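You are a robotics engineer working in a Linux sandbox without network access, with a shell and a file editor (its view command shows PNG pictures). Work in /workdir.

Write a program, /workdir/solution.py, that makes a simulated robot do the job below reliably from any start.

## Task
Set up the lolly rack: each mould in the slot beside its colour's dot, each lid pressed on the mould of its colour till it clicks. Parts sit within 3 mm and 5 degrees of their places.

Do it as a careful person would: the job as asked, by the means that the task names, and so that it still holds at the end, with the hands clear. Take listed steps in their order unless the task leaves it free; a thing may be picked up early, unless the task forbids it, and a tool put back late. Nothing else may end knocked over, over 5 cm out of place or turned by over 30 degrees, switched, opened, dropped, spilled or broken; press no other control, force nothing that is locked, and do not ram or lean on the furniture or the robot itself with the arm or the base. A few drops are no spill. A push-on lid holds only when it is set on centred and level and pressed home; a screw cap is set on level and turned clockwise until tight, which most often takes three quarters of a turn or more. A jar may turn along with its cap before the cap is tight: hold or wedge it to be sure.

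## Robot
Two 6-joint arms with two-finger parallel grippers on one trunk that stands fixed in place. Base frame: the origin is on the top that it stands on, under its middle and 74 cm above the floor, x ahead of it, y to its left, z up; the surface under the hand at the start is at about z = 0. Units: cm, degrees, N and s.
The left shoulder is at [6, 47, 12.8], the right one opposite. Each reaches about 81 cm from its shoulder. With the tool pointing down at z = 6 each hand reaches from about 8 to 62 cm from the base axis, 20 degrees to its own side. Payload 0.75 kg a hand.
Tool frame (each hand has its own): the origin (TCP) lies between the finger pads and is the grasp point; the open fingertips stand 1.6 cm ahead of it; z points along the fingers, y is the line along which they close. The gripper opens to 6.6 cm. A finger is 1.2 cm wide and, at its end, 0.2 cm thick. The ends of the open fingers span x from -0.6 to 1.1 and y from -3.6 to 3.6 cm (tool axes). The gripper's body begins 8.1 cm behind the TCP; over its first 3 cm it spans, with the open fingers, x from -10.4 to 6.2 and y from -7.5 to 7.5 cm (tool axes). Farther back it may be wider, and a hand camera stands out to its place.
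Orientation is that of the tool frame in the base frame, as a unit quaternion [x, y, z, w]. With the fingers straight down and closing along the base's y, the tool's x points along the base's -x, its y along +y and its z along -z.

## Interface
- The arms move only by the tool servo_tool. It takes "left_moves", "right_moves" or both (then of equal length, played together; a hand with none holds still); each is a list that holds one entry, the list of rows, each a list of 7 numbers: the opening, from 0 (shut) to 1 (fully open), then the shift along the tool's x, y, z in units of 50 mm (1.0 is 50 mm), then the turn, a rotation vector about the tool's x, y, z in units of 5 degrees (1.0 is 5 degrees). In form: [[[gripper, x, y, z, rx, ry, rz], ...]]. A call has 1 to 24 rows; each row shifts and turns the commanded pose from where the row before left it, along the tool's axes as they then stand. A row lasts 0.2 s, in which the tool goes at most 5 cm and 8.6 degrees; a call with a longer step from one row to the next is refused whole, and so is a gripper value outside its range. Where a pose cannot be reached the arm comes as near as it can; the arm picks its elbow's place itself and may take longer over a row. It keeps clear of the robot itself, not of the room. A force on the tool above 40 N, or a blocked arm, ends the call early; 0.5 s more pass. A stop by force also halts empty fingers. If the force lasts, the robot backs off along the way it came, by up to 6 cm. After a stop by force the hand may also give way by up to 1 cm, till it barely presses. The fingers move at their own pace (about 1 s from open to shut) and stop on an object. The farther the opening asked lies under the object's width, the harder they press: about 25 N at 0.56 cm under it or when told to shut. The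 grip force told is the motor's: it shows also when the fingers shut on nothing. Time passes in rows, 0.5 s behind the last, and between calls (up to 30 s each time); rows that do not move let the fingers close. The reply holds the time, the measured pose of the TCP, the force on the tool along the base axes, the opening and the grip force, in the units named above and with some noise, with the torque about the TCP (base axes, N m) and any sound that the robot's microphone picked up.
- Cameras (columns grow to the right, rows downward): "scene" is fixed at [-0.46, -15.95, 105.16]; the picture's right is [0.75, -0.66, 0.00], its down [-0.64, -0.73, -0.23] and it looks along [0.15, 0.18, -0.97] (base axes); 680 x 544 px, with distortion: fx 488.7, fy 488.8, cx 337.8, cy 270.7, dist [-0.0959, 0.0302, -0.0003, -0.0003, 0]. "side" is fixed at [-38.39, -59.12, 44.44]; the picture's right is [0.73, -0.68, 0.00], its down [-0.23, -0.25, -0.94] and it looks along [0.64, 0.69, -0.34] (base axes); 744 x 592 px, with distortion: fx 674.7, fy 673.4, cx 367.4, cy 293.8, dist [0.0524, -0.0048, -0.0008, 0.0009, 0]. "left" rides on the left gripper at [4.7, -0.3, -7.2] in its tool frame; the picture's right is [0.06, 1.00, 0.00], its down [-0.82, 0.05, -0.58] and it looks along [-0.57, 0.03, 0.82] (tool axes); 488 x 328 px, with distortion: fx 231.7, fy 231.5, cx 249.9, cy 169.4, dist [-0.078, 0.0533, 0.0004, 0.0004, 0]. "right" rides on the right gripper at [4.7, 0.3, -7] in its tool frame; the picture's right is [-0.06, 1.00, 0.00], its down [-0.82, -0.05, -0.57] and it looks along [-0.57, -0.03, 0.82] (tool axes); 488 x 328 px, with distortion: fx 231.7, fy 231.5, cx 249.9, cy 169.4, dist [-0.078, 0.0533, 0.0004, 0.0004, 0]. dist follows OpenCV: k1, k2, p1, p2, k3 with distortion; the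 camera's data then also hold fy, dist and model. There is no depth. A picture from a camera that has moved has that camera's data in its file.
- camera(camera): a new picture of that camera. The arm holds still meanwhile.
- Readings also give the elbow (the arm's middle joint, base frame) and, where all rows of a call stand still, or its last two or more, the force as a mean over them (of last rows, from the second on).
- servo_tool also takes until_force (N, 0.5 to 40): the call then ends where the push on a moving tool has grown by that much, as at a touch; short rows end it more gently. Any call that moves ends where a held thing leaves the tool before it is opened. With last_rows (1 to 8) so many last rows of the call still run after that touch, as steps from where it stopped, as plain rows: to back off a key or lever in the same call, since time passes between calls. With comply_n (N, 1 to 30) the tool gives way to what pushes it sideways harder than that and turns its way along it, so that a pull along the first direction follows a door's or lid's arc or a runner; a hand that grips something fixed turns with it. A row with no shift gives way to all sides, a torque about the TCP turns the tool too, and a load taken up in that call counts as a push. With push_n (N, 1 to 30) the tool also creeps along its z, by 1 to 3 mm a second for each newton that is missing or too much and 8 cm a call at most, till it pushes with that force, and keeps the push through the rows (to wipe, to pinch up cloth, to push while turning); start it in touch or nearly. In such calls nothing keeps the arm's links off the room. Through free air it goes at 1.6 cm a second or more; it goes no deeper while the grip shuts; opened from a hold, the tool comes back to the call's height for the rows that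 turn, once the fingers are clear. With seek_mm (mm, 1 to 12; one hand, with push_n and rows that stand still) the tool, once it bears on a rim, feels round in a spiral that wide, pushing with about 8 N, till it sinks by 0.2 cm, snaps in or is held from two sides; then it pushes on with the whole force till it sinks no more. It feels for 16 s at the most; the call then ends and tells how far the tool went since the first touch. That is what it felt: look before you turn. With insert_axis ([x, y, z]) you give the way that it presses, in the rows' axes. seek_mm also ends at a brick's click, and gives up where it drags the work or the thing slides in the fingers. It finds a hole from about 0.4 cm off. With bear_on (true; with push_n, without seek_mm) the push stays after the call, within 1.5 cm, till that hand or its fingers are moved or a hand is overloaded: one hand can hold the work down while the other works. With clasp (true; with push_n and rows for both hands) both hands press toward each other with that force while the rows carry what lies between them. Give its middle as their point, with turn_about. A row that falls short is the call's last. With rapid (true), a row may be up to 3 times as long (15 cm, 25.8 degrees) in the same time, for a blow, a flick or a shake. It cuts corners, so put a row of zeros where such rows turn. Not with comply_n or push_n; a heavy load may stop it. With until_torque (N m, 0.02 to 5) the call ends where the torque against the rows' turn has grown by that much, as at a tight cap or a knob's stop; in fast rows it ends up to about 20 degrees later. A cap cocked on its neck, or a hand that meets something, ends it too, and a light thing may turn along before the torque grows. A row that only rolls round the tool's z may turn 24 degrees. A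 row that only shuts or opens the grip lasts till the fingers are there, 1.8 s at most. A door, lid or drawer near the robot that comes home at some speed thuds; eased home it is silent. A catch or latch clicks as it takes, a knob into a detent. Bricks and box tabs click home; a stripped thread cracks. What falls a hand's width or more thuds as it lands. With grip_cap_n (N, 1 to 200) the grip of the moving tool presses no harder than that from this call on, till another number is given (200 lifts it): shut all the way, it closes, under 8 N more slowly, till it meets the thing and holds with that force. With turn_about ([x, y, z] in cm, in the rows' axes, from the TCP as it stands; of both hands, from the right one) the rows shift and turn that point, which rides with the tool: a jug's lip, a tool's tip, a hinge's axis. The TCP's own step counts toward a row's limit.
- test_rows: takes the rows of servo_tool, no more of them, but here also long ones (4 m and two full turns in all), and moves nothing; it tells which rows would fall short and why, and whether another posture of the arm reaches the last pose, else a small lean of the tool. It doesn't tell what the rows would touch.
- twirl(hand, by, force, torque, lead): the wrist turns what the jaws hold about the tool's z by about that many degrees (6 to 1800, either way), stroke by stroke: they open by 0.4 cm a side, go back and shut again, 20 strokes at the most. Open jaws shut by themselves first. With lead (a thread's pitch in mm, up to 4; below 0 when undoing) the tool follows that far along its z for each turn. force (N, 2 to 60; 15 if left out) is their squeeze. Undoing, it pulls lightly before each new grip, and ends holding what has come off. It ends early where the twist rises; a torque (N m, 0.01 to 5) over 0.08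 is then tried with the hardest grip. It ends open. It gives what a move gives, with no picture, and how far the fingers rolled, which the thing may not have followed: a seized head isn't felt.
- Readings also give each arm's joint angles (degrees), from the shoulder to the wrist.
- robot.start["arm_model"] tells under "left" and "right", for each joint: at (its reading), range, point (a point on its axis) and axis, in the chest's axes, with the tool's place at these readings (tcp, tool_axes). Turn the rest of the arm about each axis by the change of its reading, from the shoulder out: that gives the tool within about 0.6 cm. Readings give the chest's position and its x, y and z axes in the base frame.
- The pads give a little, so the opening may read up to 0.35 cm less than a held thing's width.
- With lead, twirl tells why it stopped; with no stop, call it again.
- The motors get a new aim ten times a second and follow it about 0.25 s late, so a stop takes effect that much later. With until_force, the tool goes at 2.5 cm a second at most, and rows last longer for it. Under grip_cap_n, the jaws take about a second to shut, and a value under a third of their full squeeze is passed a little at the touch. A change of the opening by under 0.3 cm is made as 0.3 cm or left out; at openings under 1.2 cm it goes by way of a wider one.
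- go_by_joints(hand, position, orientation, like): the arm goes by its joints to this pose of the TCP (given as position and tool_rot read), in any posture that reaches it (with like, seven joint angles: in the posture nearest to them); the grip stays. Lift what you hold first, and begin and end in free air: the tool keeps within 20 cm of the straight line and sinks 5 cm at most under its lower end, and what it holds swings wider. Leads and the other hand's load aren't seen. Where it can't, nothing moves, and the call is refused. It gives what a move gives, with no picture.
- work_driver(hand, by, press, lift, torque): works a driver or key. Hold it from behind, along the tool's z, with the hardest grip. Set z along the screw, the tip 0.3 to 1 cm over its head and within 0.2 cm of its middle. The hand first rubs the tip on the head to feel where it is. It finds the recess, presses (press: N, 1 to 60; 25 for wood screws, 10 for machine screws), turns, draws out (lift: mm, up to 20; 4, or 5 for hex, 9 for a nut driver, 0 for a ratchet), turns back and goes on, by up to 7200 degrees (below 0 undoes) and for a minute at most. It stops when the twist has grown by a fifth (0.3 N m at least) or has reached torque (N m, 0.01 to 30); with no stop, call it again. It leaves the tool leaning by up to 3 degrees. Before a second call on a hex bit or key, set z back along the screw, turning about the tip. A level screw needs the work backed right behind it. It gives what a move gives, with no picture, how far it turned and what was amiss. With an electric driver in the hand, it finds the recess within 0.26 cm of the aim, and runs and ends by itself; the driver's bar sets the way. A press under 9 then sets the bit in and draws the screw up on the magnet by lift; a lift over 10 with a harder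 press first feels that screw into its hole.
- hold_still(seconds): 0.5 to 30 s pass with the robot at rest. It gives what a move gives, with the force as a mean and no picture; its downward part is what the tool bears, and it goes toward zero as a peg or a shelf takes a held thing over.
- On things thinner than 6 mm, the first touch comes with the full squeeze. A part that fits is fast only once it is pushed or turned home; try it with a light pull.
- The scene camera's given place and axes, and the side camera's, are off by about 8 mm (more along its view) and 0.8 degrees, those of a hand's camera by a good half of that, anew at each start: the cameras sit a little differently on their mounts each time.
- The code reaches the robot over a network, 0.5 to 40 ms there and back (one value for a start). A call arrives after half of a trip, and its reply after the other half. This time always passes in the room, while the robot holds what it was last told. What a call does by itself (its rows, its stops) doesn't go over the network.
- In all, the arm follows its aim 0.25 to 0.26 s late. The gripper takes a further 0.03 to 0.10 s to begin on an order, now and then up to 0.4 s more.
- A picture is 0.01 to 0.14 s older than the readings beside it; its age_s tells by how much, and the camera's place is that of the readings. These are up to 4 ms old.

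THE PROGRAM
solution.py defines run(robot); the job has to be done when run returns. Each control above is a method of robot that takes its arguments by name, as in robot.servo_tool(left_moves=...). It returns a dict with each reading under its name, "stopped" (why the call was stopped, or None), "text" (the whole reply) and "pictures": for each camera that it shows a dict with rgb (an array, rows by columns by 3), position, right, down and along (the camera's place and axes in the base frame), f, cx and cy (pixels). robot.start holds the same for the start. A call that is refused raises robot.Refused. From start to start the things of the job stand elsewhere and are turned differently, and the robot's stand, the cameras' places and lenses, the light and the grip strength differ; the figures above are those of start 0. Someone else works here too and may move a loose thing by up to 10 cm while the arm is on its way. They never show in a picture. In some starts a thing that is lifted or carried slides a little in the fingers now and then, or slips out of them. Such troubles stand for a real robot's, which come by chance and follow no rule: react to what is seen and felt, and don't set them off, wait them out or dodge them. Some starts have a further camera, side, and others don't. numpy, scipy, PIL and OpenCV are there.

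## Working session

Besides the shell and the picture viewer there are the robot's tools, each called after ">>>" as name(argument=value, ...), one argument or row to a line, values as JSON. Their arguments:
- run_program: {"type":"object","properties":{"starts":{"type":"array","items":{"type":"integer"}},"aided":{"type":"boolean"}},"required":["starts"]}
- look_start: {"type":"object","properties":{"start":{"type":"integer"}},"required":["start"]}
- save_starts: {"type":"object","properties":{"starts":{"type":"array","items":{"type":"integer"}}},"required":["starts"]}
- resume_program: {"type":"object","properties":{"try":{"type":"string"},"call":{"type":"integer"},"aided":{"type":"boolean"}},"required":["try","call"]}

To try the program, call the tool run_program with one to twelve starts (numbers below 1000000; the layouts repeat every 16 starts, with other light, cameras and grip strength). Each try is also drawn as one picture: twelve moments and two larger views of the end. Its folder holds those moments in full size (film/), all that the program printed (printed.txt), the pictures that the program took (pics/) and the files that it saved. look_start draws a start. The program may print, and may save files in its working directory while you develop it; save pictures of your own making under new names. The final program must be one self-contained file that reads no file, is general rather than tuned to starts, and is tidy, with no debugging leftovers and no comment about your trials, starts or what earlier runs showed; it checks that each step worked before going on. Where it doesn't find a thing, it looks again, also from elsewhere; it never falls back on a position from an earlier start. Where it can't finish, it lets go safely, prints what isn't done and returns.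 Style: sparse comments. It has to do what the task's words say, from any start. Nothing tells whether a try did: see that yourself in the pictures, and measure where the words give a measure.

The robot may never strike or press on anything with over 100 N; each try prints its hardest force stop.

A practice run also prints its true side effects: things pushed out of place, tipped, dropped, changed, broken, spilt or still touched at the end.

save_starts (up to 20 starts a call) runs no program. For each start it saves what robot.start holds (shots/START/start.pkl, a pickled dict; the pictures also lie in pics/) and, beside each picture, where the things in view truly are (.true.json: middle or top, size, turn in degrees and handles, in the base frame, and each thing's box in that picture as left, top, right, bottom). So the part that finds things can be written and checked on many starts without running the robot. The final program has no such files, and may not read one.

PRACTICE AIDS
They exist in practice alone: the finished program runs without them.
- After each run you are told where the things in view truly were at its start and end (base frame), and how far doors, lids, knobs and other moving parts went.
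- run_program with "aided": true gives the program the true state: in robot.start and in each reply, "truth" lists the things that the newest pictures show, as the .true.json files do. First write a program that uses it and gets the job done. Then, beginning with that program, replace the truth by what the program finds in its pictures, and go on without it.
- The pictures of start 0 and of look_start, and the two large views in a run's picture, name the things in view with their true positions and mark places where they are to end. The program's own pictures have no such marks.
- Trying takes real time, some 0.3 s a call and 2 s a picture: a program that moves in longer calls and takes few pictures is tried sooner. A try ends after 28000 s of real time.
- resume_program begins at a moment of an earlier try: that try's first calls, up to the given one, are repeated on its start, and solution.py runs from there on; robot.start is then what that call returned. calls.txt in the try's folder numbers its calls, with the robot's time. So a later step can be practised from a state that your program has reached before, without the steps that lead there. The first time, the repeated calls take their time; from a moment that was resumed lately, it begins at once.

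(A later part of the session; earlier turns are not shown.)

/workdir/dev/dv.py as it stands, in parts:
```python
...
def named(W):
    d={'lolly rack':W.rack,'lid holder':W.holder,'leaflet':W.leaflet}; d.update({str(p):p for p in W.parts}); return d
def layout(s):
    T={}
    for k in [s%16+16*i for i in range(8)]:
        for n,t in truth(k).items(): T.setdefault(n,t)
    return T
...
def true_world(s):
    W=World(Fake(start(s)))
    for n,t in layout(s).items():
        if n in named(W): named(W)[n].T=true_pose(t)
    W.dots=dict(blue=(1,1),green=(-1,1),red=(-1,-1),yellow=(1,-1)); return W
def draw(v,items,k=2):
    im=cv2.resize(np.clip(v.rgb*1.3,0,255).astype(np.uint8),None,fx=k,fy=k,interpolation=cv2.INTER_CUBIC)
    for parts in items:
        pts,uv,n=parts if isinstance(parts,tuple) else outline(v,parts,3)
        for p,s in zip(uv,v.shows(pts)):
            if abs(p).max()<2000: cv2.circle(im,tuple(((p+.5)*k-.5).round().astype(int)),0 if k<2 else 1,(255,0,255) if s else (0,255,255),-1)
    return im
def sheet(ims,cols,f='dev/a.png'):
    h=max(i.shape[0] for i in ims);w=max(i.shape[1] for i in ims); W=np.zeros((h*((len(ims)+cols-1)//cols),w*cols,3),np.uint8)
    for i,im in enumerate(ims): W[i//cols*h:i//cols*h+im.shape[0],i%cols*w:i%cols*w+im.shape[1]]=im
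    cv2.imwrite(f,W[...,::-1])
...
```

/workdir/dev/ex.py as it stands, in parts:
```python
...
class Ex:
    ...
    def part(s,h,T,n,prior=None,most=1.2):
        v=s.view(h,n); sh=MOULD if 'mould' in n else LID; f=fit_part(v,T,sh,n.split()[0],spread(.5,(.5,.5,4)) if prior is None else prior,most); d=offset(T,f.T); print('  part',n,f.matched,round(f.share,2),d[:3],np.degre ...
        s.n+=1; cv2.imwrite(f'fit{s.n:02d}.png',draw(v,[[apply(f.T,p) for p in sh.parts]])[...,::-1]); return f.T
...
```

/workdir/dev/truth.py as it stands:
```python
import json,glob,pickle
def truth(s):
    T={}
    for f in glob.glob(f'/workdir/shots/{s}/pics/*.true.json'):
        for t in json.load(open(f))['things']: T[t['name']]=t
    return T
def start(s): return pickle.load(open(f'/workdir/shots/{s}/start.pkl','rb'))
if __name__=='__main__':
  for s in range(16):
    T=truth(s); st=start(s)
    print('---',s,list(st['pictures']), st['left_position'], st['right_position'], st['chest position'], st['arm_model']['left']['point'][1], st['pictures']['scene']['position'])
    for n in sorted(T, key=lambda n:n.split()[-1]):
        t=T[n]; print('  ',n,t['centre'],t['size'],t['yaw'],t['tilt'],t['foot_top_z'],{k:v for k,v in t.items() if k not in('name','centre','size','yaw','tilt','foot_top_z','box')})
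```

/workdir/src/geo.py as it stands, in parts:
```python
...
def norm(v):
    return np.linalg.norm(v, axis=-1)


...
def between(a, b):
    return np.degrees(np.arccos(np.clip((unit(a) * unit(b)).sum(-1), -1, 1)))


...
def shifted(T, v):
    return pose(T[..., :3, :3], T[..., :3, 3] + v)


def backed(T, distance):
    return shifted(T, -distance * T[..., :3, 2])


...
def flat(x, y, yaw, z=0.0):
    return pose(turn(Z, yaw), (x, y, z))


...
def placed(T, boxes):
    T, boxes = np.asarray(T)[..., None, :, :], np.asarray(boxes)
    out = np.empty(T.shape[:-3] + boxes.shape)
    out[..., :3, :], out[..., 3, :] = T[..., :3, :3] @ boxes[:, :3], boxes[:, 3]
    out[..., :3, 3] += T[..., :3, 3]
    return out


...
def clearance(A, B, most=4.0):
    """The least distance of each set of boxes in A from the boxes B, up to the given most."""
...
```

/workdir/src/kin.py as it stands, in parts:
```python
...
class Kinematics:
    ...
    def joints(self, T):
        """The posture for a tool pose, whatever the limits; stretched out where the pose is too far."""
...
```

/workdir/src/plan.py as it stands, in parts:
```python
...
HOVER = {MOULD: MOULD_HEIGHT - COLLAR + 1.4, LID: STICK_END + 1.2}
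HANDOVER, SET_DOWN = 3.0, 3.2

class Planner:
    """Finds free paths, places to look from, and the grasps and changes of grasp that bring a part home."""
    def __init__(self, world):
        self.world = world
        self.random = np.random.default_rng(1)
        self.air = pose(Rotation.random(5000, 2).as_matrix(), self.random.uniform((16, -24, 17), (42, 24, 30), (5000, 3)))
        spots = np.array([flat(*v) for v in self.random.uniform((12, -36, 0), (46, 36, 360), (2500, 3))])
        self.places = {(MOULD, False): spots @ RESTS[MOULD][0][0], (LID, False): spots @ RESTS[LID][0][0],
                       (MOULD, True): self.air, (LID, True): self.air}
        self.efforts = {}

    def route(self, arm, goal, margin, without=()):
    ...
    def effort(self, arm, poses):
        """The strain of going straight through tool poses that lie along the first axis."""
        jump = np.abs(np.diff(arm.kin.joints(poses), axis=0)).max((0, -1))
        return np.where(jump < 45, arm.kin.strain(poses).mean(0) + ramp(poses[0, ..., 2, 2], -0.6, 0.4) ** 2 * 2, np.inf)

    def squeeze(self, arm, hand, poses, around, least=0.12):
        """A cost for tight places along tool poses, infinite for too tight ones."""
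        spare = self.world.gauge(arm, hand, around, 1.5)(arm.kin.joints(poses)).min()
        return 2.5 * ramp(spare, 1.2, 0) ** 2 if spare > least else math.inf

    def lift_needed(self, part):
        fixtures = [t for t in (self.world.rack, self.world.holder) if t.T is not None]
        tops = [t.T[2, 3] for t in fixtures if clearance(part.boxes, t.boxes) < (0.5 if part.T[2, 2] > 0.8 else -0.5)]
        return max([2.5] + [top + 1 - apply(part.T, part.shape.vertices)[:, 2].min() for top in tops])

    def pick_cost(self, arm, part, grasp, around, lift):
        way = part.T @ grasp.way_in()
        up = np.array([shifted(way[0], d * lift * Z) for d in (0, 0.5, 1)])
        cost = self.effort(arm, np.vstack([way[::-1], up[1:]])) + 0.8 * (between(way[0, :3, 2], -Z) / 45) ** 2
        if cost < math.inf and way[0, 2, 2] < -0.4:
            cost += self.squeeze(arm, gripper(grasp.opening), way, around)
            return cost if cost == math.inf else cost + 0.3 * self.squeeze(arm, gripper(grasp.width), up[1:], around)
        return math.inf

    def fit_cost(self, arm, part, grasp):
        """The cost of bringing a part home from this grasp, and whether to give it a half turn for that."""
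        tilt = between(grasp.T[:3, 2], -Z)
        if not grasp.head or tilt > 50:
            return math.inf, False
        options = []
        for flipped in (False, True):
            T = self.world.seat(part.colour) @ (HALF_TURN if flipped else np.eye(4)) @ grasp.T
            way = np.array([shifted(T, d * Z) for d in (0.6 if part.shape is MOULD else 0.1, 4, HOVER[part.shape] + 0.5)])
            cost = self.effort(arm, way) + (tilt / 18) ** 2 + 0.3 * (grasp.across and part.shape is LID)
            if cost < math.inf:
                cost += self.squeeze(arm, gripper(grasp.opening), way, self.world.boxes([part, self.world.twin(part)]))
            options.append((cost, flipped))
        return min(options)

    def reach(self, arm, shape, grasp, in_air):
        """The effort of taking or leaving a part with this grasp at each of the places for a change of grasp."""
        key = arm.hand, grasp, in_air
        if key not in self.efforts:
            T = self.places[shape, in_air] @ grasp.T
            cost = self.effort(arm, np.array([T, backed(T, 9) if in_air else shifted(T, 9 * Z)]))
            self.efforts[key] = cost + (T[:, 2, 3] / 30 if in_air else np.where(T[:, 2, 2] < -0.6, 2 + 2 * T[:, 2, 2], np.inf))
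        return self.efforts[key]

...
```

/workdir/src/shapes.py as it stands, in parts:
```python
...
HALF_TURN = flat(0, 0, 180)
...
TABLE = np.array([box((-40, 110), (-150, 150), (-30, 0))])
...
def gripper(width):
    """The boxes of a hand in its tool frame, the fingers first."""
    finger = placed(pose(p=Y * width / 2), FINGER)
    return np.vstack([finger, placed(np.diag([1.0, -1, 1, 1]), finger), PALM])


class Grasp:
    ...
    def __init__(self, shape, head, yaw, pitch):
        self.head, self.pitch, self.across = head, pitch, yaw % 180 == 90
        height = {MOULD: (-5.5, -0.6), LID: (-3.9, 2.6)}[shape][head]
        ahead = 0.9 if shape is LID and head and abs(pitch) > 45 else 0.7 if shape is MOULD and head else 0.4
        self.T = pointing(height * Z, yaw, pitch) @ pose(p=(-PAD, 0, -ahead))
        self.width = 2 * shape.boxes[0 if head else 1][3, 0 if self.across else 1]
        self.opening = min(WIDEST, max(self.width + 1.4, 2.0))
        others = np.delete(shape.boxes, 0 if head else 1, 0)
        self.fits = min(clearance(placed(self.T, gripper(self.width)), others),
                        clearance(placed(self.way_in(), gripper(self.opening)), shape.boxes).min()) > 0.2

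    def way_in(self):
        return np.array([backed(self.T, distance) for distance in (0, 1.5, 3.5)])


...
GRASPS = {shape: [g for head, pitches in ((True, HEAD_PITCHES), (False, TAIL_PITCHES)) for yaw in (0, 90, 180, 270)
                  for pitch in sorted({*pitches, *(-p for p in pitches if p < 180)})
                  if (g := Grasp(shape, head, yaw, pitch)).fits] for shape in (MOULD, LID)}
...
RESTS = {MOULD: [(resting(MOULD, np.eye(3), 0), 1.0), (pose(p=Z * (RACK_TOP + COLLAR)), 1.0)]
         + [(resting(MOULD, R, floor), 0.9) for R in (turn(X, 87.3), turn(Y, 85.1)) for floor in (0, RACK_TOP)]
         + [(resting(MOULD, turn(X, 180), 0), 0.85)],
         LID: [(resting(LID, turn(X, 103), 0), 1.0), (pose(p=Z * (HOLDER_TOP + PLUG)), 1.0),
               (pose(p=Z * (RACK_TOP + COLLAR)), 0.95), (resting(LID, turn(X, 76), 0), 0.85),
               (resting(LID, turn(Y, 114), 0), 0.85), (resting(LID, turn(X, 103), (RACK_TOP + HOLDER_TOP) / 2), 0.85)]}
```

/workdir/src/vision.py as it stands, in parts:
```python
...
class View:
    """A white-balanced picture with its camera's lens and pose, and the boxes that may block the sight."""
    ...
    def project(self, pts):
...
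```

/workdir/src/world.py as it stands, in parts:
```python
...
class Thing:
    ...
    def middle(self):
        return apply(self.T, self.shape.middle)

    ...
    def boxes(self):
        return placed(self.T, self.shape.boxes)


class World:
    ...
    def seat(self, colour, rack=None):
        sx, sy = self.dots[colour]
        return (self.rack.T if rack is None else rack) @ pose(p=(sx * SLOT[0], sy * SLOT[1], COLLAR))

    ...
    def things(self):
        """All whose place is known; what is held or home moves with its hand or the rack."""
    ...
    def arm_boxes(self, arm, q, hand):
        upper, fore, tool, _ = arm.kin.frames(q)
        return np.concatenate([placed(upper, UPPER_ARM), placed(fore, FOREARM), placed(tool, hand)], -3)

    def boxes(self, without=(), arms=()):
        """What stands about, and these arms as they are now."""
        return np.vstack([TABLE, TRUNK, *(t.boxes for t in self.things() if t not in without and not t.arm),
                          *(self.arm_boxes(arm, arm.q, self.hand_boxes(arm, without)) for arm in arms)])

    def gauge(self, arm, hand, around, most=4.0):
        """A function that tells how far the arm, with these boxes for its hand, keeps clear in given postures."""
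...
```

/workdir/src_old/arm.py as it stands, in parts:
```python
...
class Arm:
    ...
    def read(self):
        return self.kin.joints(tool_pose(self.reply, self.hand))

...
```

View /workdir/dev/a.png

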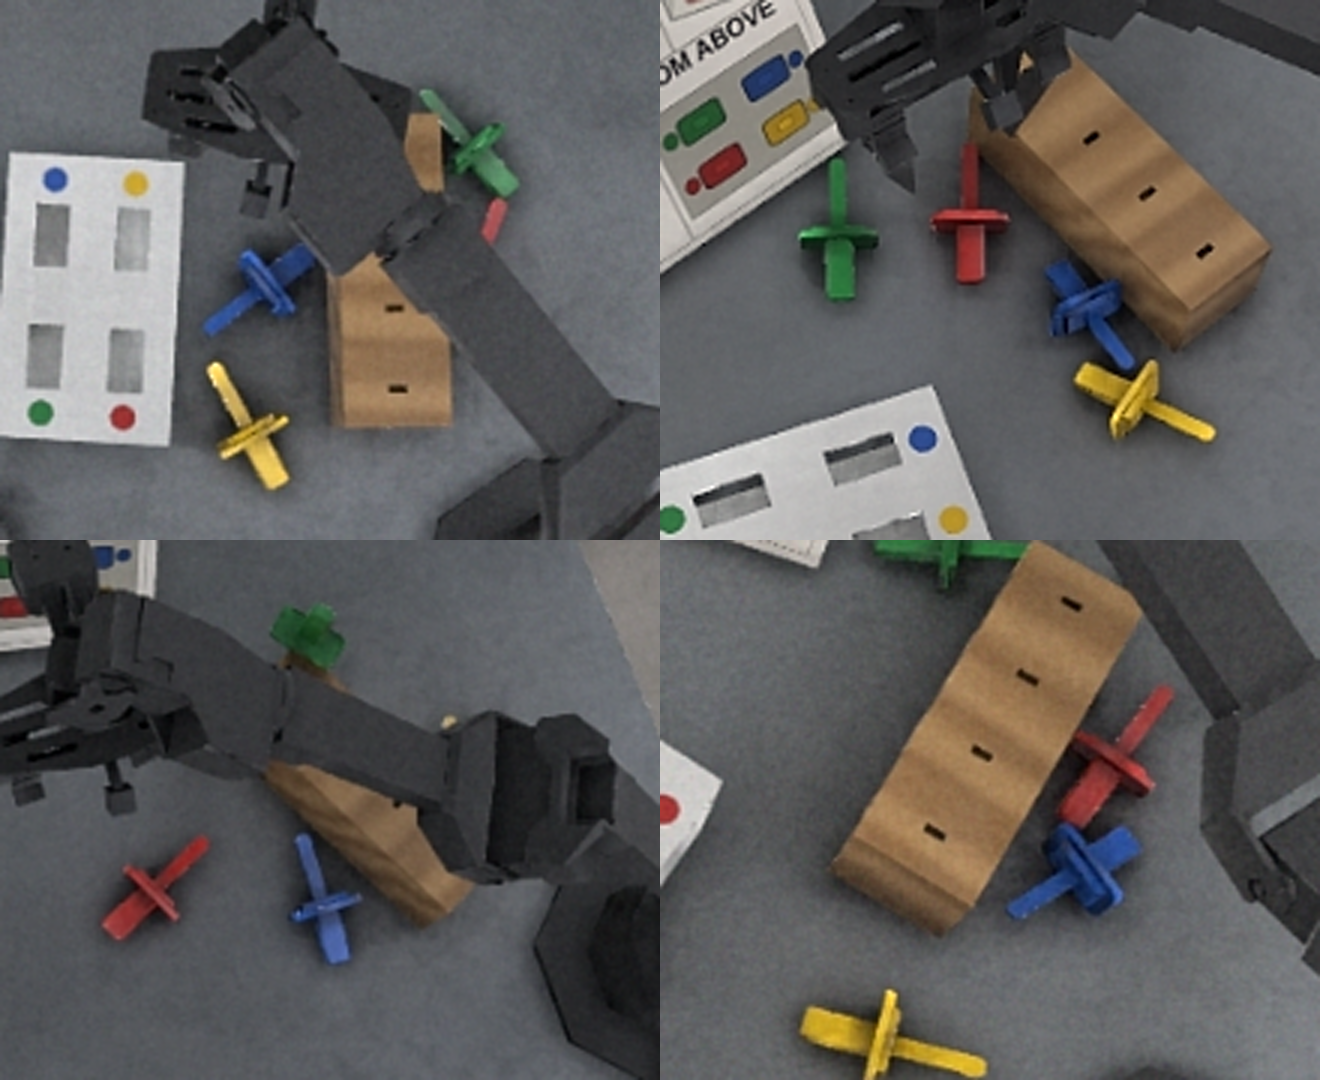

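View /workdir/start0/pics/000_scene.png

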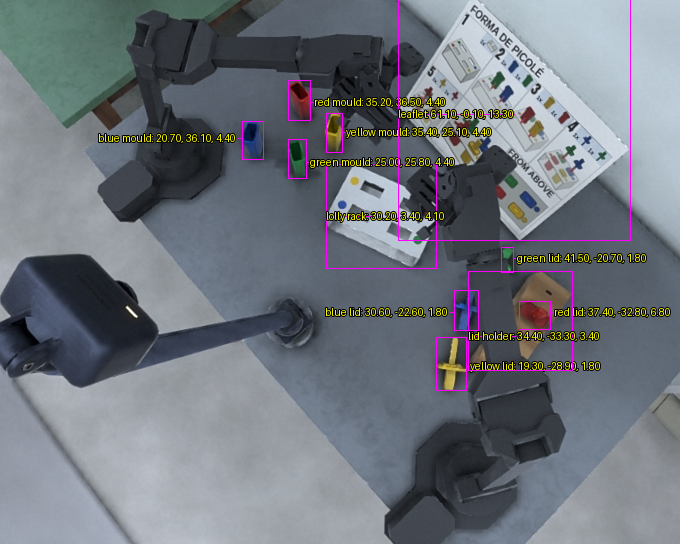

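```bash
cd /workdir; cat > dev/pl2.py <<'E'
from dv import *
for s,c in ((6,'green'),(7,'blue'),(9,'green'),(13,'blue'),(13,'red')):
    W=true_world(s); P=Planner(W)
    for m in W.moulds.values(): m.home=True
    for k in COLOURS[:COLOURS.index(c)]:
        if (s,k)!=(13,'blue'): W.lids[k].home=True
    p=W.lids[c]; print('---',s,c,layout(s)[c+' lid'],'clear',clearance(p.boxes,W.holder.boxes))
    around,lift=W.boxes([p]),P.lift_needed(p); T0=p.T.copy()
    for roll in (0,-14,14,-26,26):
        p.T=T0@flat(0,0,roll)
        r=[(P.pick_cost(a,p,g,around,lift),a.hand[0],'H' if g.head else 'T','x' if g.across else 'y',g.pitch) for a in W.arms.values() for g in GRASPS[LID]]
        print(roll,lift,[(round(float(x[0]),1),)+x[1:] for x in sorted(r) if x[0]<99][:6])
E
python3 dev/pl2.py
```

```text
--- 6 green {'name': 'green lid', 'centre': [39.7, -33.6, 1.8], 'size': [5.7, 3.2, 10.9], 'yaw': -35.0, 'tilt': 103, 'foot_top_z': [-1.0, 4.5]} clear 1.0254384099449627
0 2.5 []
-14 2.5 []
14 2.5 []
-26 2.5 []
26 2.5 []
--- 7 blue {'name': 'blue lid', 'centre': [30.7, -19.3, 1.8], 'size': [5.7, 3.2, 10.9], 'yaw': 85.0, 'tilt': 103, 'foot_top_z': [-1.0, 4.5]} clear 0.41272903377671355
0 2.5 []
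-14 2.5 []
14 2.5 []
-26 2.5 []
26 2.5 []
--- 9 green {'name': 'green lid', 'centre': [38.9, -25.0, 6.7], 'size': [5.7, 3.2, 10.9], 'yaw': -139.0, 'tilt': 3, 'foot_top_z': [1.2, 12.3]} clear -0.09612416475606134
0 6.5503813578488685 [(0.0, 'r', 'H', 'y', 0), (0.0, 'r', 'H', 'y', 7), (0.0, 'r', 'H', 'y', -7), (0.1, 'r', 'H', 'y', 14), (0.1, 'r', 'H', 'y', -14), (0.1, 'r', 'H', 'x', -7)]
-14 6.5503813578488685 [(0.0, 'r', 'H', 'y', 0), (0.0, 'r', 'H', 'y', -7), (0.0, 'r', 'H', 'y', 7), (0.1, 'r', 'H', 'y', -14), (0.1, 'r', 'H', 'y', 14), (0.1, 'r', 'H', 'x', 0)]
14 6.5503813578488685 [(0.0, 'r', 'H', 'y', 0), (0.0, 'r', 'H', 'y', 7), (0.0, 'r', 'H', 'y', -7), (0.1, 'r', 'H', 'y', 14), (0.1, 'r', 'H', 'x', -7), (0.1, 'r', 'H', 'y', -14)]
-26 6.5503813578488685 [(0.0, 'r', 'H', 'y', 0), (0.0, 'r', 'H', 'y', -7), (0.0, 'r', 'H', 'y', 7), (0.1, 'r', 'H', 'y', -14), (0.1, 'r', 'H', 'x', 0), (0.1, 'r', 'H', 'y', 14)]
26 6.5503813578488685 [(0.0, 'r', 'H', 'y', 0), (0.0, 'r', 'H', 'y', 7), (0.0, 'r', 'H', 'y', -7), (0.1, 'r', 'H', 'x', -7), (0.1, 'r', 'H', 'x', 0), (0.1, 'r', 'H', 'y', 14)]
--- 13 blue {'name': 'blue lid', 'centre': [25.9, -35.3, 1.8], 'size': [5.7, 3.2, 10.9], 'yaw': 52.0, 'tilt': 103, 'foot_top_z': [-1.0, 4.5]} clear 2.0432782240049434
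0 2.5 []
-14 2.5 []
14 2.5 [(0.8, 'r', 'T', 'x', 75), (1.4, 'r', 'T', 'x', 90), (1.6, 'r', 'T', 'x', -75), (3.1, 'r', 'T', 'x', -60)]
-26 2.5 []
26 2.5 [(1.1, 'r', 'T', 'x', 90), (1.4, 'r', 'T', 'x', 75), (1.7, 'r', 'T', 'x', -90)]
--- 13 red {'name': 'red lid', 'centre': [34.8, -36.3, 1.8], 'size': [5.7, 3.2, 10.9], 'yaw': -109.0, 'tilt': 103, 'foot_top_z': [-1.0, 4.5]} clear 0.5592695364593494
0 2.5 []
-14 2.5 [(0.4, 'r', 'T', 'x', -105), (0.6, 'r', 'T', 'x', -120), (0.9, 'r', 'T', 'x', -90), (1.5, 'r', 'T', 'x', -140), (1.6, 'r', 'T', 'x', 90), (2.4, 'r', 'T', 'x', 105)]
14 2.5 []
-26 2.5 [(0.8, 'r', 'T', 'x', -105), (1.0, 'r', 'T', 'x', -120), (1.4, 'r', 'T', 'x', -140), (1.5, 'r', 'T', 'x', -90)]
26 2.5 []
```

```bash
cd /workdir; python3 - <<'E'
import sys; sys.path[:0]=['/workdir/dev']
from dv import *
ims=[]
for s in (6,7,9,13):
    st=start(s); v=View('scene',st['pictures']['scene']); W=true_world(s)
    c=v.project(np.array([l.middle for l in W.lids.values() if l.T is not None]).mean(0)).astype(int)
    im=draw(v,[t.shape.at(t.T) for t in (*W.lids.values(),W.holder) if t.T is not None],3)
    im=cv2.copyMakeBorder(im,300,300,300,300,0)[c[1]*3+300-270:c[1]*3+300+270,c[0]*3+300-330:c[0]*3+300+330]
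    ims.append(im)
sheet(ims,2)
E
```

```text
(no output)
```

View /workdir/dev/a.png

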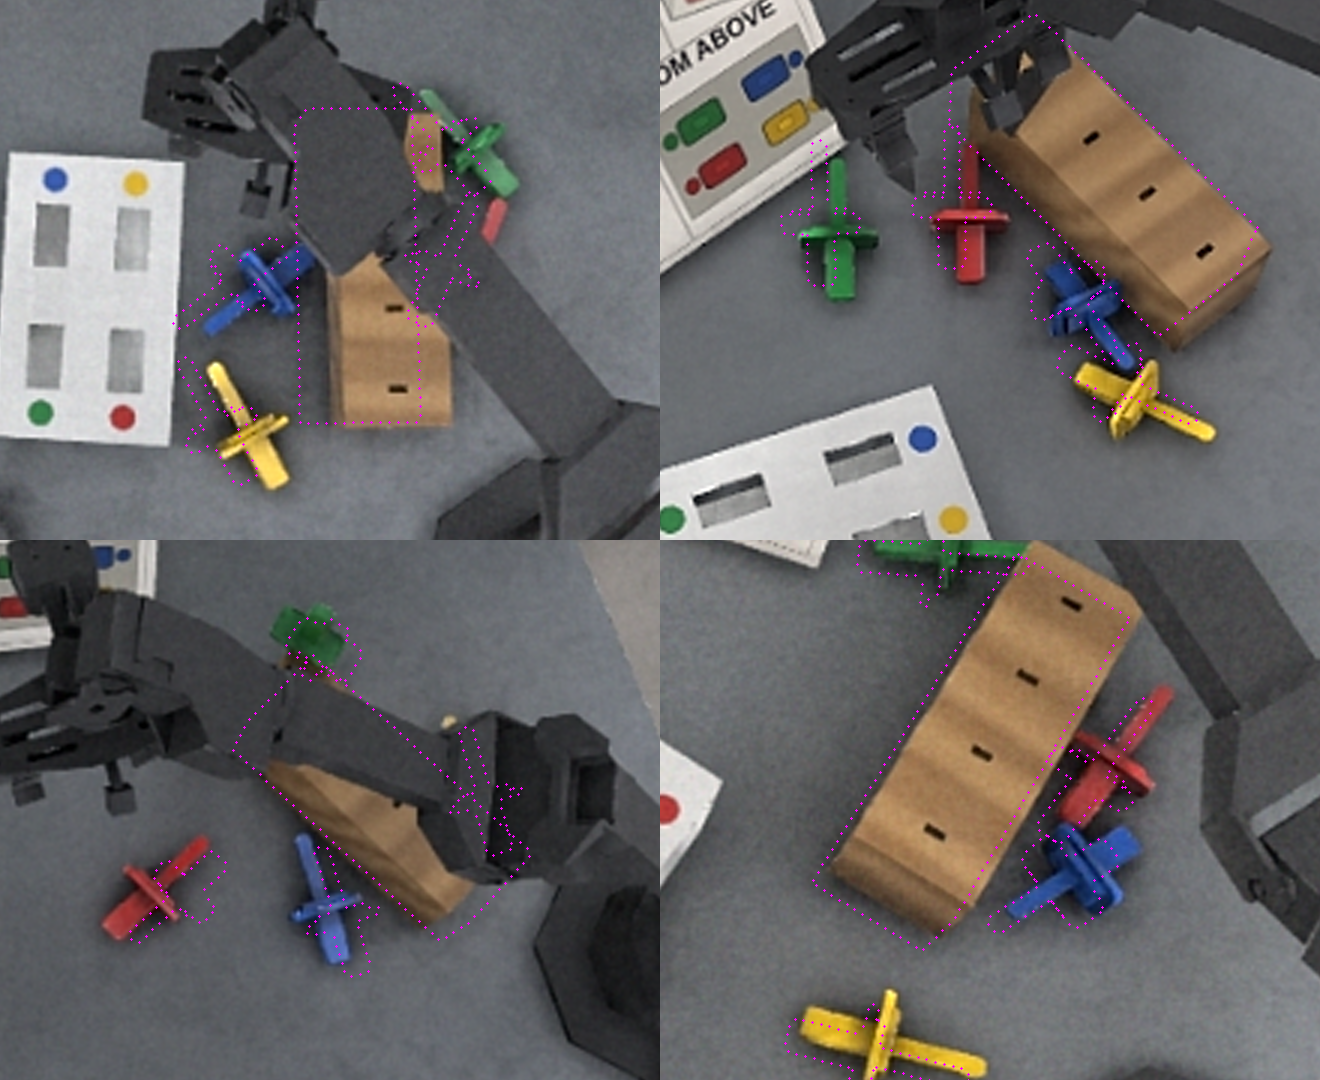

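```bash
cd /workdir; cat > dev/pl2.py <<'E'
from dv import *
for s,c in ((6,'green'),(7,'blue')):
    W=true_world(s); P=Planner(W)
    for m in W.moulds.values(): m.home=True
    for k in COLOURS[:COLOURS.index(c)]: W.lids[k].home=True
    p=W.lids[c]; print('---',s,c)
    W.things()
    for g in GRASPS[LID]:
      if g.across and g.pitch in (60,75,90,105,120,140) :
        for roll in (-20,0,20):
            way=p.T@flat(0,0,roll)@g.way_in()
            if way[0,2,2]>-0.4: continue
            hb=placed(way,gripper(g.opening))
            print('H' if g.head else 'T',g.pitch,roll,'eff %.1f'%P.effort(W.arms['right'],way),'table %.2f'%clearance(hb,TABLE).min(),{str(t):round(float(v),2) for t in W.things() if t is not p and (v:=clearance(hb,t.boxes).min())<0.5})
E
python3 dev/pl2.py; python3 - <<'E'
import sys; sys.path[:0]=['/workdir/dev']
from dv import *
print(sorted({(g.head,g.across,g.pitch) for g in GRASPS[LID]}))
print(sorted({(g.head,g.across,g.pitch) for g in GRASPS[MOULD]}))
E
```

```text
--- 6 green
H 60 -20 eff 0.4 table -0.65 {'red lid': -0.74}
H 60 0 eff 0.5 table 0.11 {'red lid': -1.1}
H 60 20 eff inf table -0.65 {'wood holder': 0.47, 'red lid': -1.56}
H 75 -20 eff 0.3 table -0.52 {'red lid': -0.53}
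H 75 0 eff 0.5 table 0.15 {'red lid': -1.1}
H 75 20 eff inf table -0.52 {'wood holder': -0.95, 'red lid': -1.04}
H 90 -20 eff 0.3 table -0.43 {'red lid': -0.48}
H 90 0 eff 0.4 table 0.24 {'red lid': -0.59}
H 90 20 eff inf table -0.43 {'wood holder': -1.0, 'red lid': -0.5}
H 105 -20 eff 0.3 table -0.32 {'red lid': -0.14}
H 105 0 eff 0.4 table 0.34 {'wood holder': 0.13, 'red lid': -0.14}
H 105 20 eff inf table -0.32 {'wood holder': -1.62, 'red lid': 0.11}
T 75 -20 eff 0.4 table 0.67 {'wood holder': -0.79}
T 75 0 eff 0.6 table 1.17 {'wood holder': -1.79}
T 75 20 eff inf table 0.67 {'wood holder': -2.68}
T 90 -20 eff 0.3 table 0.72 {'wood holder': -0.86}
T 90 0 eff 0.4 table 1.22 {'wood holder': -1.75}
T 90 20 eff inf table 0.72 {'wood holder': -3.34}
T 105 -20 eff 0.4 table 0.82 {'wood holder': -0.88}
T 105 0 eff 0.5 table 1.31 {'wood holder': -1.52}
T 105 20 eff inf table 0.82 {'wood holder': -2.82}
T 120 -20 eff 0.4 table 0.69 {'wood holder': -0.86}
T 120 0 eff 0.6 table 1.18 {'wood holder': -1.69}
T 120 20 eff inf table 0.69 {'wood holder': -3.06}
T 140 -20 eff 0.7 table 0.66 {'wood holder': -0.76}
T 140 0 eff 0.8 table 1.15 {'wood holder': -1.51}
T 140 20 eff inf table 0.66 {'wood holder': -2.16}
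--- 7 blue
H 60 -20 eff 0.8 table -0.65 {'wood holder': -1.77, 'red lid': -0.81}
H 60 0 eff 0.1 table 0.11 {'wood holder': -3.2, 'red lid': -0.47}
H 60 20 eff 0.1 table -0.65 {'wood holder': -5.92, 'red lid': 0.45}
H 75 -20 eff 0.0 table -0.52 {'wood holder': -1.09, 'red lid': 0.34}
H 75 0 eff 0.0 table 0.15 {'wood holder': -2.77}
H 75 20 eff 0.1 table -0.52 {'wood holder': -4.47}
H 90 -20 eff 0.1 table -0.43 {'wood holder': -0.69}
H 90 0 eff 0.0 table 0.24 {'wood holder': -2.08}
H 90 20 eff 0.1 table -0.43 {'wood holder': -3.38}
H 105 -20 eff 0.1 table -0.32 {'wood holder': -0.32}
H 105 0 eff 0.1 table 0.34 {'wood holder': -1.82}
H 105 20 eff 0.1 table -0.32 {'wood holder': -3.28}
T 75 -20 eff 0.1 table 0.67 {'yellow lid': -0.47}
T 75 0 eff 0.1 table 1.17 {'wood holder': -1.34, 'yellow lid': -0.11}
T 75 20 eff 0.1 table 0.67 {'wood holder': -2.83, 'yellow lid': 0.41}
T 90 -20 eff 0.1 table 0.72 {'yellow lid': -0.4}
T 90 0 eff 0.1 table 1.22 {'wood holder': -0.5, 'yellow lid': 0.0}
T 90 20 eff 0.1 table 0.72 {'wood holder': -2.21}
T 105 -20 eff 0.1 table 0.82 {'yellow lid': -0.32}
T 105 0 eff 0.1 table 1.31 {'wood holder': 0.02, 'yellow lid': -0.13}
T 105 20 eff 0.1 table 0.82 {'wood holder': -1.46, 'yellow lid': 0.37}
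T 120 -20 eff 0.2 table 0.69 {'yellow lid': -0.25}
T 120 0 eff 0.2 table 1.18 {'wood holder': 0.22, 'yellow lid': -0.19}
T 120 20 eff 1.4 table 0.69 {'wood holder': -1.47, 'yellow lid': -0.01}
T 140 -20 eff 0.3 table 0.66 {'yellow lid': -0.37}
T 140 0 eff 0.5 table 1.15 {'yellow lid': -0.18}
T 140 20 eff 0.8 table 0.66 {'wood holder': -0.84, 'yellow lid': -0.58}
[(False, False, -160), (False, False, -140), (False, False, -120), (False, False, -105), (False, False, -90), (False, False, -75), (False, False, 90), (False, False, 105), (False, False, 120), (False, False, 140), (False, False, 160), (False, False, 180), (False, True, -160), (False, True, -140), (False, True, -120), (False, True, -105), (False, True, -90), (False, True, -75), (False, True, -60), (False, True, 75), (False, True, 90), (False, True, 105), (False, True, 120), (False, True, 140), (False, True, 160), (False, True, 180), (True, False, -75), (True, False, -60), (True, False, -45), (True, False, -36), (True, False, -28), (True, False, -21), (True, False, -14), (True, False, -7), (True, False, 0), (True, False, 7), (True, False, 14), (True, False, 21), (True, False, 28), (True, False, 36), (True, False, 45), (True, False, 60), (True, False, 75), (True, False, 90), (True, True, -90), (True, True, -75), (True, True, -60), (True, True, -45), (True, True, -36), (True, True, -28), (True, True, -21), (True, True, -14), (True, True, -7), (True, True, 0), (True, True, 7), (True, True, 14), (True, True, 21), (True, True, 28), (True, True, 36), (True, True, 45), (True, True, 60), (True, True, 75), (True, True, 90), (True, True, 105)]
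[(False, False, -160), (False, False, -140), (False, False, -120), (False, False, -105), (False, False, -90), (False, False, -75), (False, False, -60), (False, False, 75), (False, False, 90), (False, False, 105), (False, False, 120), (False, False, 140), (False, False, 160), (False, False, 180), (False, True, -160), (False, True, -140), (False, True, -120), (False, True, -105), (False, True, -90), (False, True, -75), (False, True, -60), (False, True, 60), (False, True, 75), (False, True, 90), (False, True, 105), (False, True, 120), (False, True, 140), (False, True, 160), (False, True, 180), (True, False, -105), (True, False, -90), (True, False, -75), (True, False, -60), (True, False, -45), (True, False, -36), (True, False, -28), (True, False, -21), (True, False, -14), (True, False, -7), (True, False, 0), (True, False, 7), (True, False, 14), (True, False, 21), (True, False, 28), (True, False, 36), (True, False, 45), (True, False, 60), (True, False, 75), (True, False, 90), (True, False, 105), (True, True, -105), (True, True, -90), (True, True, -75), (True, True, -60), (True, True, -45), (True, True, -36), (True, True, -28), (True, True, -21), (True, True, -14), (True, True, -7), (True, True, 0), (True, True, 7), (True, True, 14), (True, True, 21), (True, True, 28), (True, True, 36), (True, True, 45), (True, True, 60), (True, True, 75), (True, True, 90), (True, True, 105)]
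```

```bash
cd /workdir; cat > dev/pl2.py <<'E'
from dv import *
for s in range(16):
    W=true_world(s); P=Planner(W)
    for m in W.moulds.values(): m.home=True
    out=[]
    for c in COLOURS:
        p=W.lids[c]
        row=[]
        for a in W.arms.values():
            r=sorted(((P.fit_cost(a,p,g)[0],g.across,g.pitch) for g in GRASPS[LID]))
            row.append('%s %.1f %s%d'%(a.hand[0],r[0][0],'x' if r[0][1] else 'y',r[0][2]))
        out.append(c[0]+str(W.seat(c)[:2,3].round())+' '.join(row)); p.home=True
    print(s,' | '.join(out))
E
python3 dev/pl2.py
```

```text
0 b[26.  6.]l 0.0 y0 r 1.1 y14 | g[29. -2.]l 0.2 y7 r 0.0 y0 | y[31.  9.]l 0.0 y0 r 3.5 x-28 | r[35.  0.]l 0.2 y7 r 0.7 y14
1 b[31. -2.]l 0.6 y7 r 0.1 y0 | g[22.  0.]l 0.1 y0 r 0.1 y0 | y[29. -8.]l 2.1 x21 r 0.1 y0 | r[20. -6.]l 0.6 x7 r 0.1 y0
2 b[32. 10.]l 0.2 y0 r 3.2 y-28 | g[25.  5.]l 0.1 y0 r 0.6 y7 | y[36.  5.]l 0.3 y-7 r 1.5 y21 | r[28. -0.]l 0.3 y-7 r 0.0 y0
3 b[26.  1.]l 0.0 y0 r 0.0 y0 | g[28. 10.]l 0.0 y0 r 1.7 y21 | y[20.  2.]l 0.0 y0 r 0.0 y0 | r[22. 11.]l 0.0 y0 r 1.4 y21
4 b[31. -2.]l 0.5 x7 r 0.0 y0 | g[38.  4.]l 0.5 x7 r 1.7 y21 | y[27.  3.]l 0.1 y0 r 0.2 y7 | r[34.  9.]l 0.2 y0 r 2.8 y28
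5 b[25. -1.]l 0.0 y0 r 0.0 y0 | g[28. -9.]l 1.6 y21 r 0.1 y0 | y[30.  1.]l 0.0 y0 r 0.3 y7 | r[34. -7.]l 1.8 y21 r 0.1 y0
6 b[25. -3.]l 0.5 x7 r 0.1 y0 | g[16. -5.]l 0.4 y-7 r 0.1 y0 | y[26. -9.]l 1.7 x21 r 0.1 y0 | r[ 17. -10.]l 1.7 x21 r 0.1 y0
7 b[27.  2.]l 0.0 y0 r 0.2 y7 | g[29. 11.]l 0.0 y0 r 2.4 y28 | y[22.  3.]l 0.0 y0 r 0.1 y0 | r[24. 12.]l 0.0 y0 r 2.4 y28
8 b[ 19. -13.]l 2.8 x28 r 0.1 y0 | g[ 28. -14.]l 4.6 x36 r 0.1 y0 | y[20. -8.]l 0.9 x14 r 0.1 y0 | r[29. -8.]l 2.0 x21 r 0.1 y0
9 b[31. 19.]l 0.0 y0 r inf y-160 | g[22. 22.]l 0.0 y0 r inf y-160 | y[29. 14.]l 0.0 y0 r 4.3 x36 | r[20. 16.]l 0.1 y0 r 4.3 x36
10 b[31.  3.]l 0.0 y0 r 0.9 x14 | g[23.  7.]l 0.0 y0 r 0.9 x14 | y[28. -2.]l 0.2 y7 r 0.2 y0 | r[20.  2.]l 0.0 y0 r 0.1 y0
11 b[33.  4.]l 0.0 y0 r 1.0 x14 | g[25.  6.]l 0.1 y0 r 0.9 x14 | y[32. -2.]l 0.7 y14 r 0.1 y0 | r[23.  0.]l 0.1 y0 r 0.2 y0
12 b[22. -9.]l 1.4 y21 r 0.1 y0 | g[ 27. -16.]l 6.7 y-45 r 0.1 y0 | y[26. -6.]l 0.6 y14 r 0.1 y0 | r[ 32. -13.]l 4.8 y-36 r 0.1 y0
13 b[17.  4.]l 0.0 y0 r 0.1 y0 | g[14. -5.]l 0.1 y0 r 0.0 y0 | y[23.  2.]l 0.0 y0 r 0.1 y0 | r[20. -6.]l 0.5 y7 r 0.0 y0
14 b[ 20. -19.]l 6.1 x-36 r 0.1 y0 | g[ 29. -18.]l 7.1 x45 r 0.0 y0 | y[ 20. -13.]l 2.7 x28 r 0.1 y0 | r[ 29. -12.]l 3.6 x-28 r 0.1 y0
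15 b[31. -9.]l 2.4 y28 r 0.1 y0 | g[25. -2.]l 0.2 y7 r 0.1 y0 | y[ 26. -13.]l 3.2 y-28 r 0.1 y0 | r[21. -6.]l 0.4 y7 r 0.1 y0
```

```bash
cd /workdir; python3 - <<'E'
import re
s=open('src/shapes.py').read()
s=s.replace('''        others = np.delete(shape.boxes, 0 if head else 1, 0)
        self.fits = min(clearance(placed(self.T, gripper(self.width)), others),
                        clearance(placed(self.way_in(), gripper(self.opening)), shape.boxes).min()) > 0.2

    def way_in(self):
        return np.array([backed(self.T, distance) for distance in (0, 1.5, 3.5)])
''','''        self.way_in = np.array([backed(self.T, distance) for distance in (0, 1.5, 3.5)])
        self.sweep = placed(self.way_in, gripper(self.opening))
        others = np.delete(shape.boxes, 0 if head else 1, 0)
        self.fits = min(clearance(placed(self.T, gripper(self.width)), others), clearance(self.sweep, shape.boxes).min()) > 0.2
''')
open('src/shapes.py','w').write(s)
s=open('src/plan.py').read()
a=s.index('    def pick_cost('); b=s.index('    def fit_cost(')
s=s[:a]+'''    def pick_cost(self, arm, part, grasp, around, lift):
        """The cost of picking a part up, and by how much to lean the grasp about a lying stick for that."""
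        options = [(math.inf, 0)]
        for roll in (0, -13, 13, -25, 25) if part.shape is LID and not grasp.head and abs(part.T[2, 2]) < 0.6 else (0,):
            way = part.T @ flat(0, 0, roll) @ grasp.way_in
            if way[0, 2, 2] > -0.4 or min(options)[0] < abs(roll) / 12:
                continue
            up = np.array([shifted(way[0], d * lift * Z) for d in (0.5, 1)])
            cost = self.effort(arm, np.vstack([way[::-1], up])) + 0.8 * (between(way[0, :3, 2], -Z) / 45) ** 2
            if cost < math.inf:
                cost += self.squeeze(arm, gripper(grasp.opening), way, around)
            if cost < math.inf:
                options.append((cost + abs(roll) / 12 + 0.3 * self.squeeze(arm, gripper(grasp.width), up, around), roll))
        return min(options)

'''+s[b:]
a=s.index('    def reach(')
s=s[:a]+'''    def holds(self, shape):
        return [(arm, grasp) for arm in self.world.arms.values() for grasp in GRASPS[shape]]

    def reach(self, arm, shape, grasp, in_air):
        """The effort of taking or leaving a part with this grasp at each of the places for a change of grasp."""
        T = self.places[shape, in_air] @ grasp.T
        cost = T[:, 2, 3] / 30 if in_air else np.where(T[:, 2, 2] < -0.6, 2 + 2 * T[:, 2, 2], np.inf)
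        if not in_air and clearance(placed(T[:2], gripper(grasp.opening)), TABLE).max() < 0.15:
            cost += np.inf
        ok = np.isfinite(cost) & (norm(T[:, :3, 3] - arm.kin.hand * T[:, :3, 2] - arm.kin.shoulder) < arm.kin.upper + arm.kin.fore)
        cost[~ok] = np.inf
        cost[ok] += self.effort(arm, np.array([T[ok], backed(T[ok], 9) if in_air else shifted(T[ok], 9 * Z)]))
        return cost

    def changes(self, shape):
        """For changes of grasp by way of the table and from hand to hand: each hold's efforts at the places,
        and the least cost between any two holds where nothing is in the way."""
        if shape not in self.tables:
            holds, grasps = self.holds(shape), GRASPS[shape]
            efforts = [np.array([self.reach(arm, shape, g, in_air) for arm, g in holds], np.float32) for in_air in (False, True)]
            least = np.array([[(E[:, row < np.inf] + row[row < np.inf]).min(1, initial=np.inf) for row in E] for E in efforts])
            apart = np.zeros((len(grasps), len(grasps)), bool)
            for i, g in enumerate(grasps):
                others = [j for j, h in enumerate(grasps) if h.head != g.head]
                apart[i, others] = clearance(np.array([grasps[j].sweep for j in others]), g.sweep[0], 1.2).min(1) > 1.0
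            least[1][np.kron(1 - np.eye(2), apart & apart.T) == 0] = np.inf
            self.tables[shape] = efforts, least
        return self.tables[shape]

    def change(self, part, first, second, in_air):
        """The cost and the part's pose for a change from one hold to another, with all that stands about."""
        world, shape = self.world, part.shape
        (giver, held), (taker, grasp) = (self.holds(shape)[i] for i in (first, second))
        costs = self.changes(shape)[0][in_air][[first, second]].sum(0)
        order = np.argsort(costs)[:80]
        order = order[np.isfinite(costs[order])]
        places, around = self.places[shape, in_air][order], world.boxes([part])
        ok = clearance(placed(places, shape.boxes), around[1:], 6) >= 5
        for arm, g in ((giver, held), (taker, grasp)):
            if ok.any():
                T = places[ok] @ g.T
                q = arm.kin.joints(np.array([T, backed(T, 9 if in_air else 4)]))
                ok[ok] = (world.gauge(arm, gripper(g.opening), around[0 if in_air else 1:])(q).min(0) >= 3) \\
                    & (clearance(placed(T, gripper(g.opening)), TABLE) > 0.15)
        for i in np.flatnonzero(ok)[:5]:
            giving = world.arm_boxes(giver, giver.kin.joints(places[i] @ held.T), gripper(held.opening))
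            taking = taker.kin.joints(np.array([backed(places[i] @ grasp.T, d) for d in (0, 9)]))
            if not in_air or world.gauge(taker, gripper(grasp.opening), giving)(taking).min() > 0.9:
                return costs[order[i]], places[i]
        return math.inf, None

    def plan(self, part, taker=None):
        """The cheapest steps that bring the part home, each as (kind, arm, grasp, detail); or None."""
        holds = self.holds(part.shape)
        fits = [self.fit_cost(arm, part, g) for arm, g in holds]
        if part.arm:
            picks = [(0 if hold == (part.arm, part.arm.grasp) else math.inf, 0) for hold in holds]
        else:
            around, lift = self.world.boxes([part]), self.lift_needed(part)
            picks = [self.pick_cost(arm, part, g, around, lift) if taker in (None, arm) else (math.inf, 0) for arm, g in holds]
        first, last = (np.array([cost for cost, _ in options]) for options in (picks, fits))
        fees = np.array([SET_DOWN + 4 * (part.shape is LID), HANDOVER])
        costs, places = self.changes(part.shape)[1] + fees[:, None, None], {}
        for _ in range(400):
            edges, to_go = costs.min(0), last
            for _ in range(4):
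                to_go = np.minimum(last, (edges + to_go).min(1))
            i = int(np.argmin(first + to_go))
            if first[i] + to_go[i] == math.inf:
                break
            steps = [] if part.arm else [("pick", *holds[i], picks[i][1])]
            while last[i] > to_go[i]:
                j = int(np.argmin(edges[i] + to_go))
                key = int(np.argmin(costs[:, i, j])), i, j
                if key not in places:
                    cost, places[key] = self.change(part, i, j, key[0])
                    costs[key] = cost + fees[key[0]]
                    break
                steps.append((("set down", "hand over")[key[0]], *holds[j], places[key]))
                i = j
            else:
                return steps + [("fit", *holds[i], fits[i][1])]
        return None
'''
s=s.replace('HANDOVER, SET_DOWN = 3.0, 3.2','HANDOVER, SET_DOWN = 3.0, 3.2')
s=s.replace('''        self.places = {(MOULD, False): spots @ RESTS[MOULD][0][0], (LID, False): spots @ RESTS[LID][0][0],
                       (MOULD, True): self.air, (LID, True): self.air}
        self.efforts = {}
''','''        flips = np.tile([np.eye(4), HALF_TURN], (len(spots) // 2, 1, 1))
        self.places = {(shape, in_air): air if in_air else spots @ RESTS[shape][0][0] @ flips
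                       for shape in (MOULD, LID) for in_air in (0, 1)}
        self.tables = {}
''').replace('self.air = pose','air = pose')
open('src/plan.py','w').write(s)
E
cat > dev/pl1.py <<'E'
from dv import *
def show(steps):
    if steps is None: return 'NONE'
    return ' > '.join('%s %s %s%s%d%s'%(k,a.hand[0].upper(),'H' if g.head else 'T','x' if g.across else 'y',g.pitch,' roll%d'%d if k=='pick' and d else '') if k!='fit' else 'fit' for k,a,g,d in steps)
for s in map(int,sys.argv[1:]):
    W=true_world(s); P=Planner(W); print('---',s,[n for n,t in named(W).items() if t.T is None])
    todo=list(W.parts); tries=0
    while todo and tries<14:
        p=todo.pop(0); tries+=1
        if p.T is None: p.home=True; continue
        t=time.time(); st=P.plan(p); print('  ',str(p).ljust(13),p.middle[:2].round(),show(st),'%.1fs'%(time.time()-t))
        if st: p.home=True
        else: todo.append(p)
E
(python3 dev/pl1.py 6 7 0 > /tmp/a.txt &) ; python3 dev/pl1.py 9 13 14; cat /tmp/a.txt
```

```text
--- 9 []
   blue mould    [32. 54.] pick L Hy0 > fit 3.3s
   green mould   [16. 31.] pick L Hy0 > fit 0.2s
   yellow mould  [27. 34.] pick L Hx0 > fit 0.2s
   red mould     [52. 38.] pick L Hy0 > fit 0.2s
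   blue lid      [ 19. -20.] pick R Tx75 roll13 > hand over L Hx7 > fit 2.7s
   green lid     [ 39. -25.] pick R Hy0 > hand over L Tx-75 > set down R Tx90 > hand over L Hy0 > fit 0.8s
   yellow lid    [ 25. -36.] pick R Tx-120 > hand over L Hy7 > fit 0.3s
   red lid       [24. -8.] pick R Tx90 > hand over L Hy0 > fit 0.3s
--- 13 []
   blue mould    [25. 34.] pick L Hx0 > fit 3.6s
   green mould   [16. 17.] pick L Hy0 > fit 0.3s
   yellow mould  [24. 26.] pick L Hy0 > fit 0.3s
   red mould     [37. 40.] pick L Hy7 > fit 0.3s
   blue lid      [ 26. -35.] pick R Tx75 roll13 > hand over L Hx7 > fit 2.9s
   green lid     [ 46. -23.] pick R Hx105 > hand over L Ty-120 > hand over R Hy-7 > fit 0.3s
   yellow lid    [ 12. -28.] pick R Tx90 > hand over L Hy0 > fit 0.3s
   red lid       [ 35. -36.] pick R Tx-105 roll-13 > hand over L Hy7 > fit 0.3s
--- 14 []
   blue mould    [17. 35.] pick L Hx0 > set down R Hx0 > fit 3.3s
   green mould   [15. 19.] pick L Hx0 > set down R Hx0 > fit 0.2s
   yellow mould  [42.  6.] pick L Hx0 > set down R Hx0 > fit 0.2s
   red mould     [43. 24.] pick L Hx0 > set down R Hx0 > fit 0.2s
   blue lid      [ 29. -49.] pick R Hy0 > fit 2.5s
   green lid     [ 47. -38.] pick R Hx105 > hand over L Ty-120 > hand over R Hy-7 > fit 0.3s
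   yellow lid    [ 19. -30.] pick R Tx105 > hand over L Hx28 > fit 0.2s
   red lid       [ 37. -37.] pick R Tx105 > hand over L Hx-28 > fit 0.2s
```

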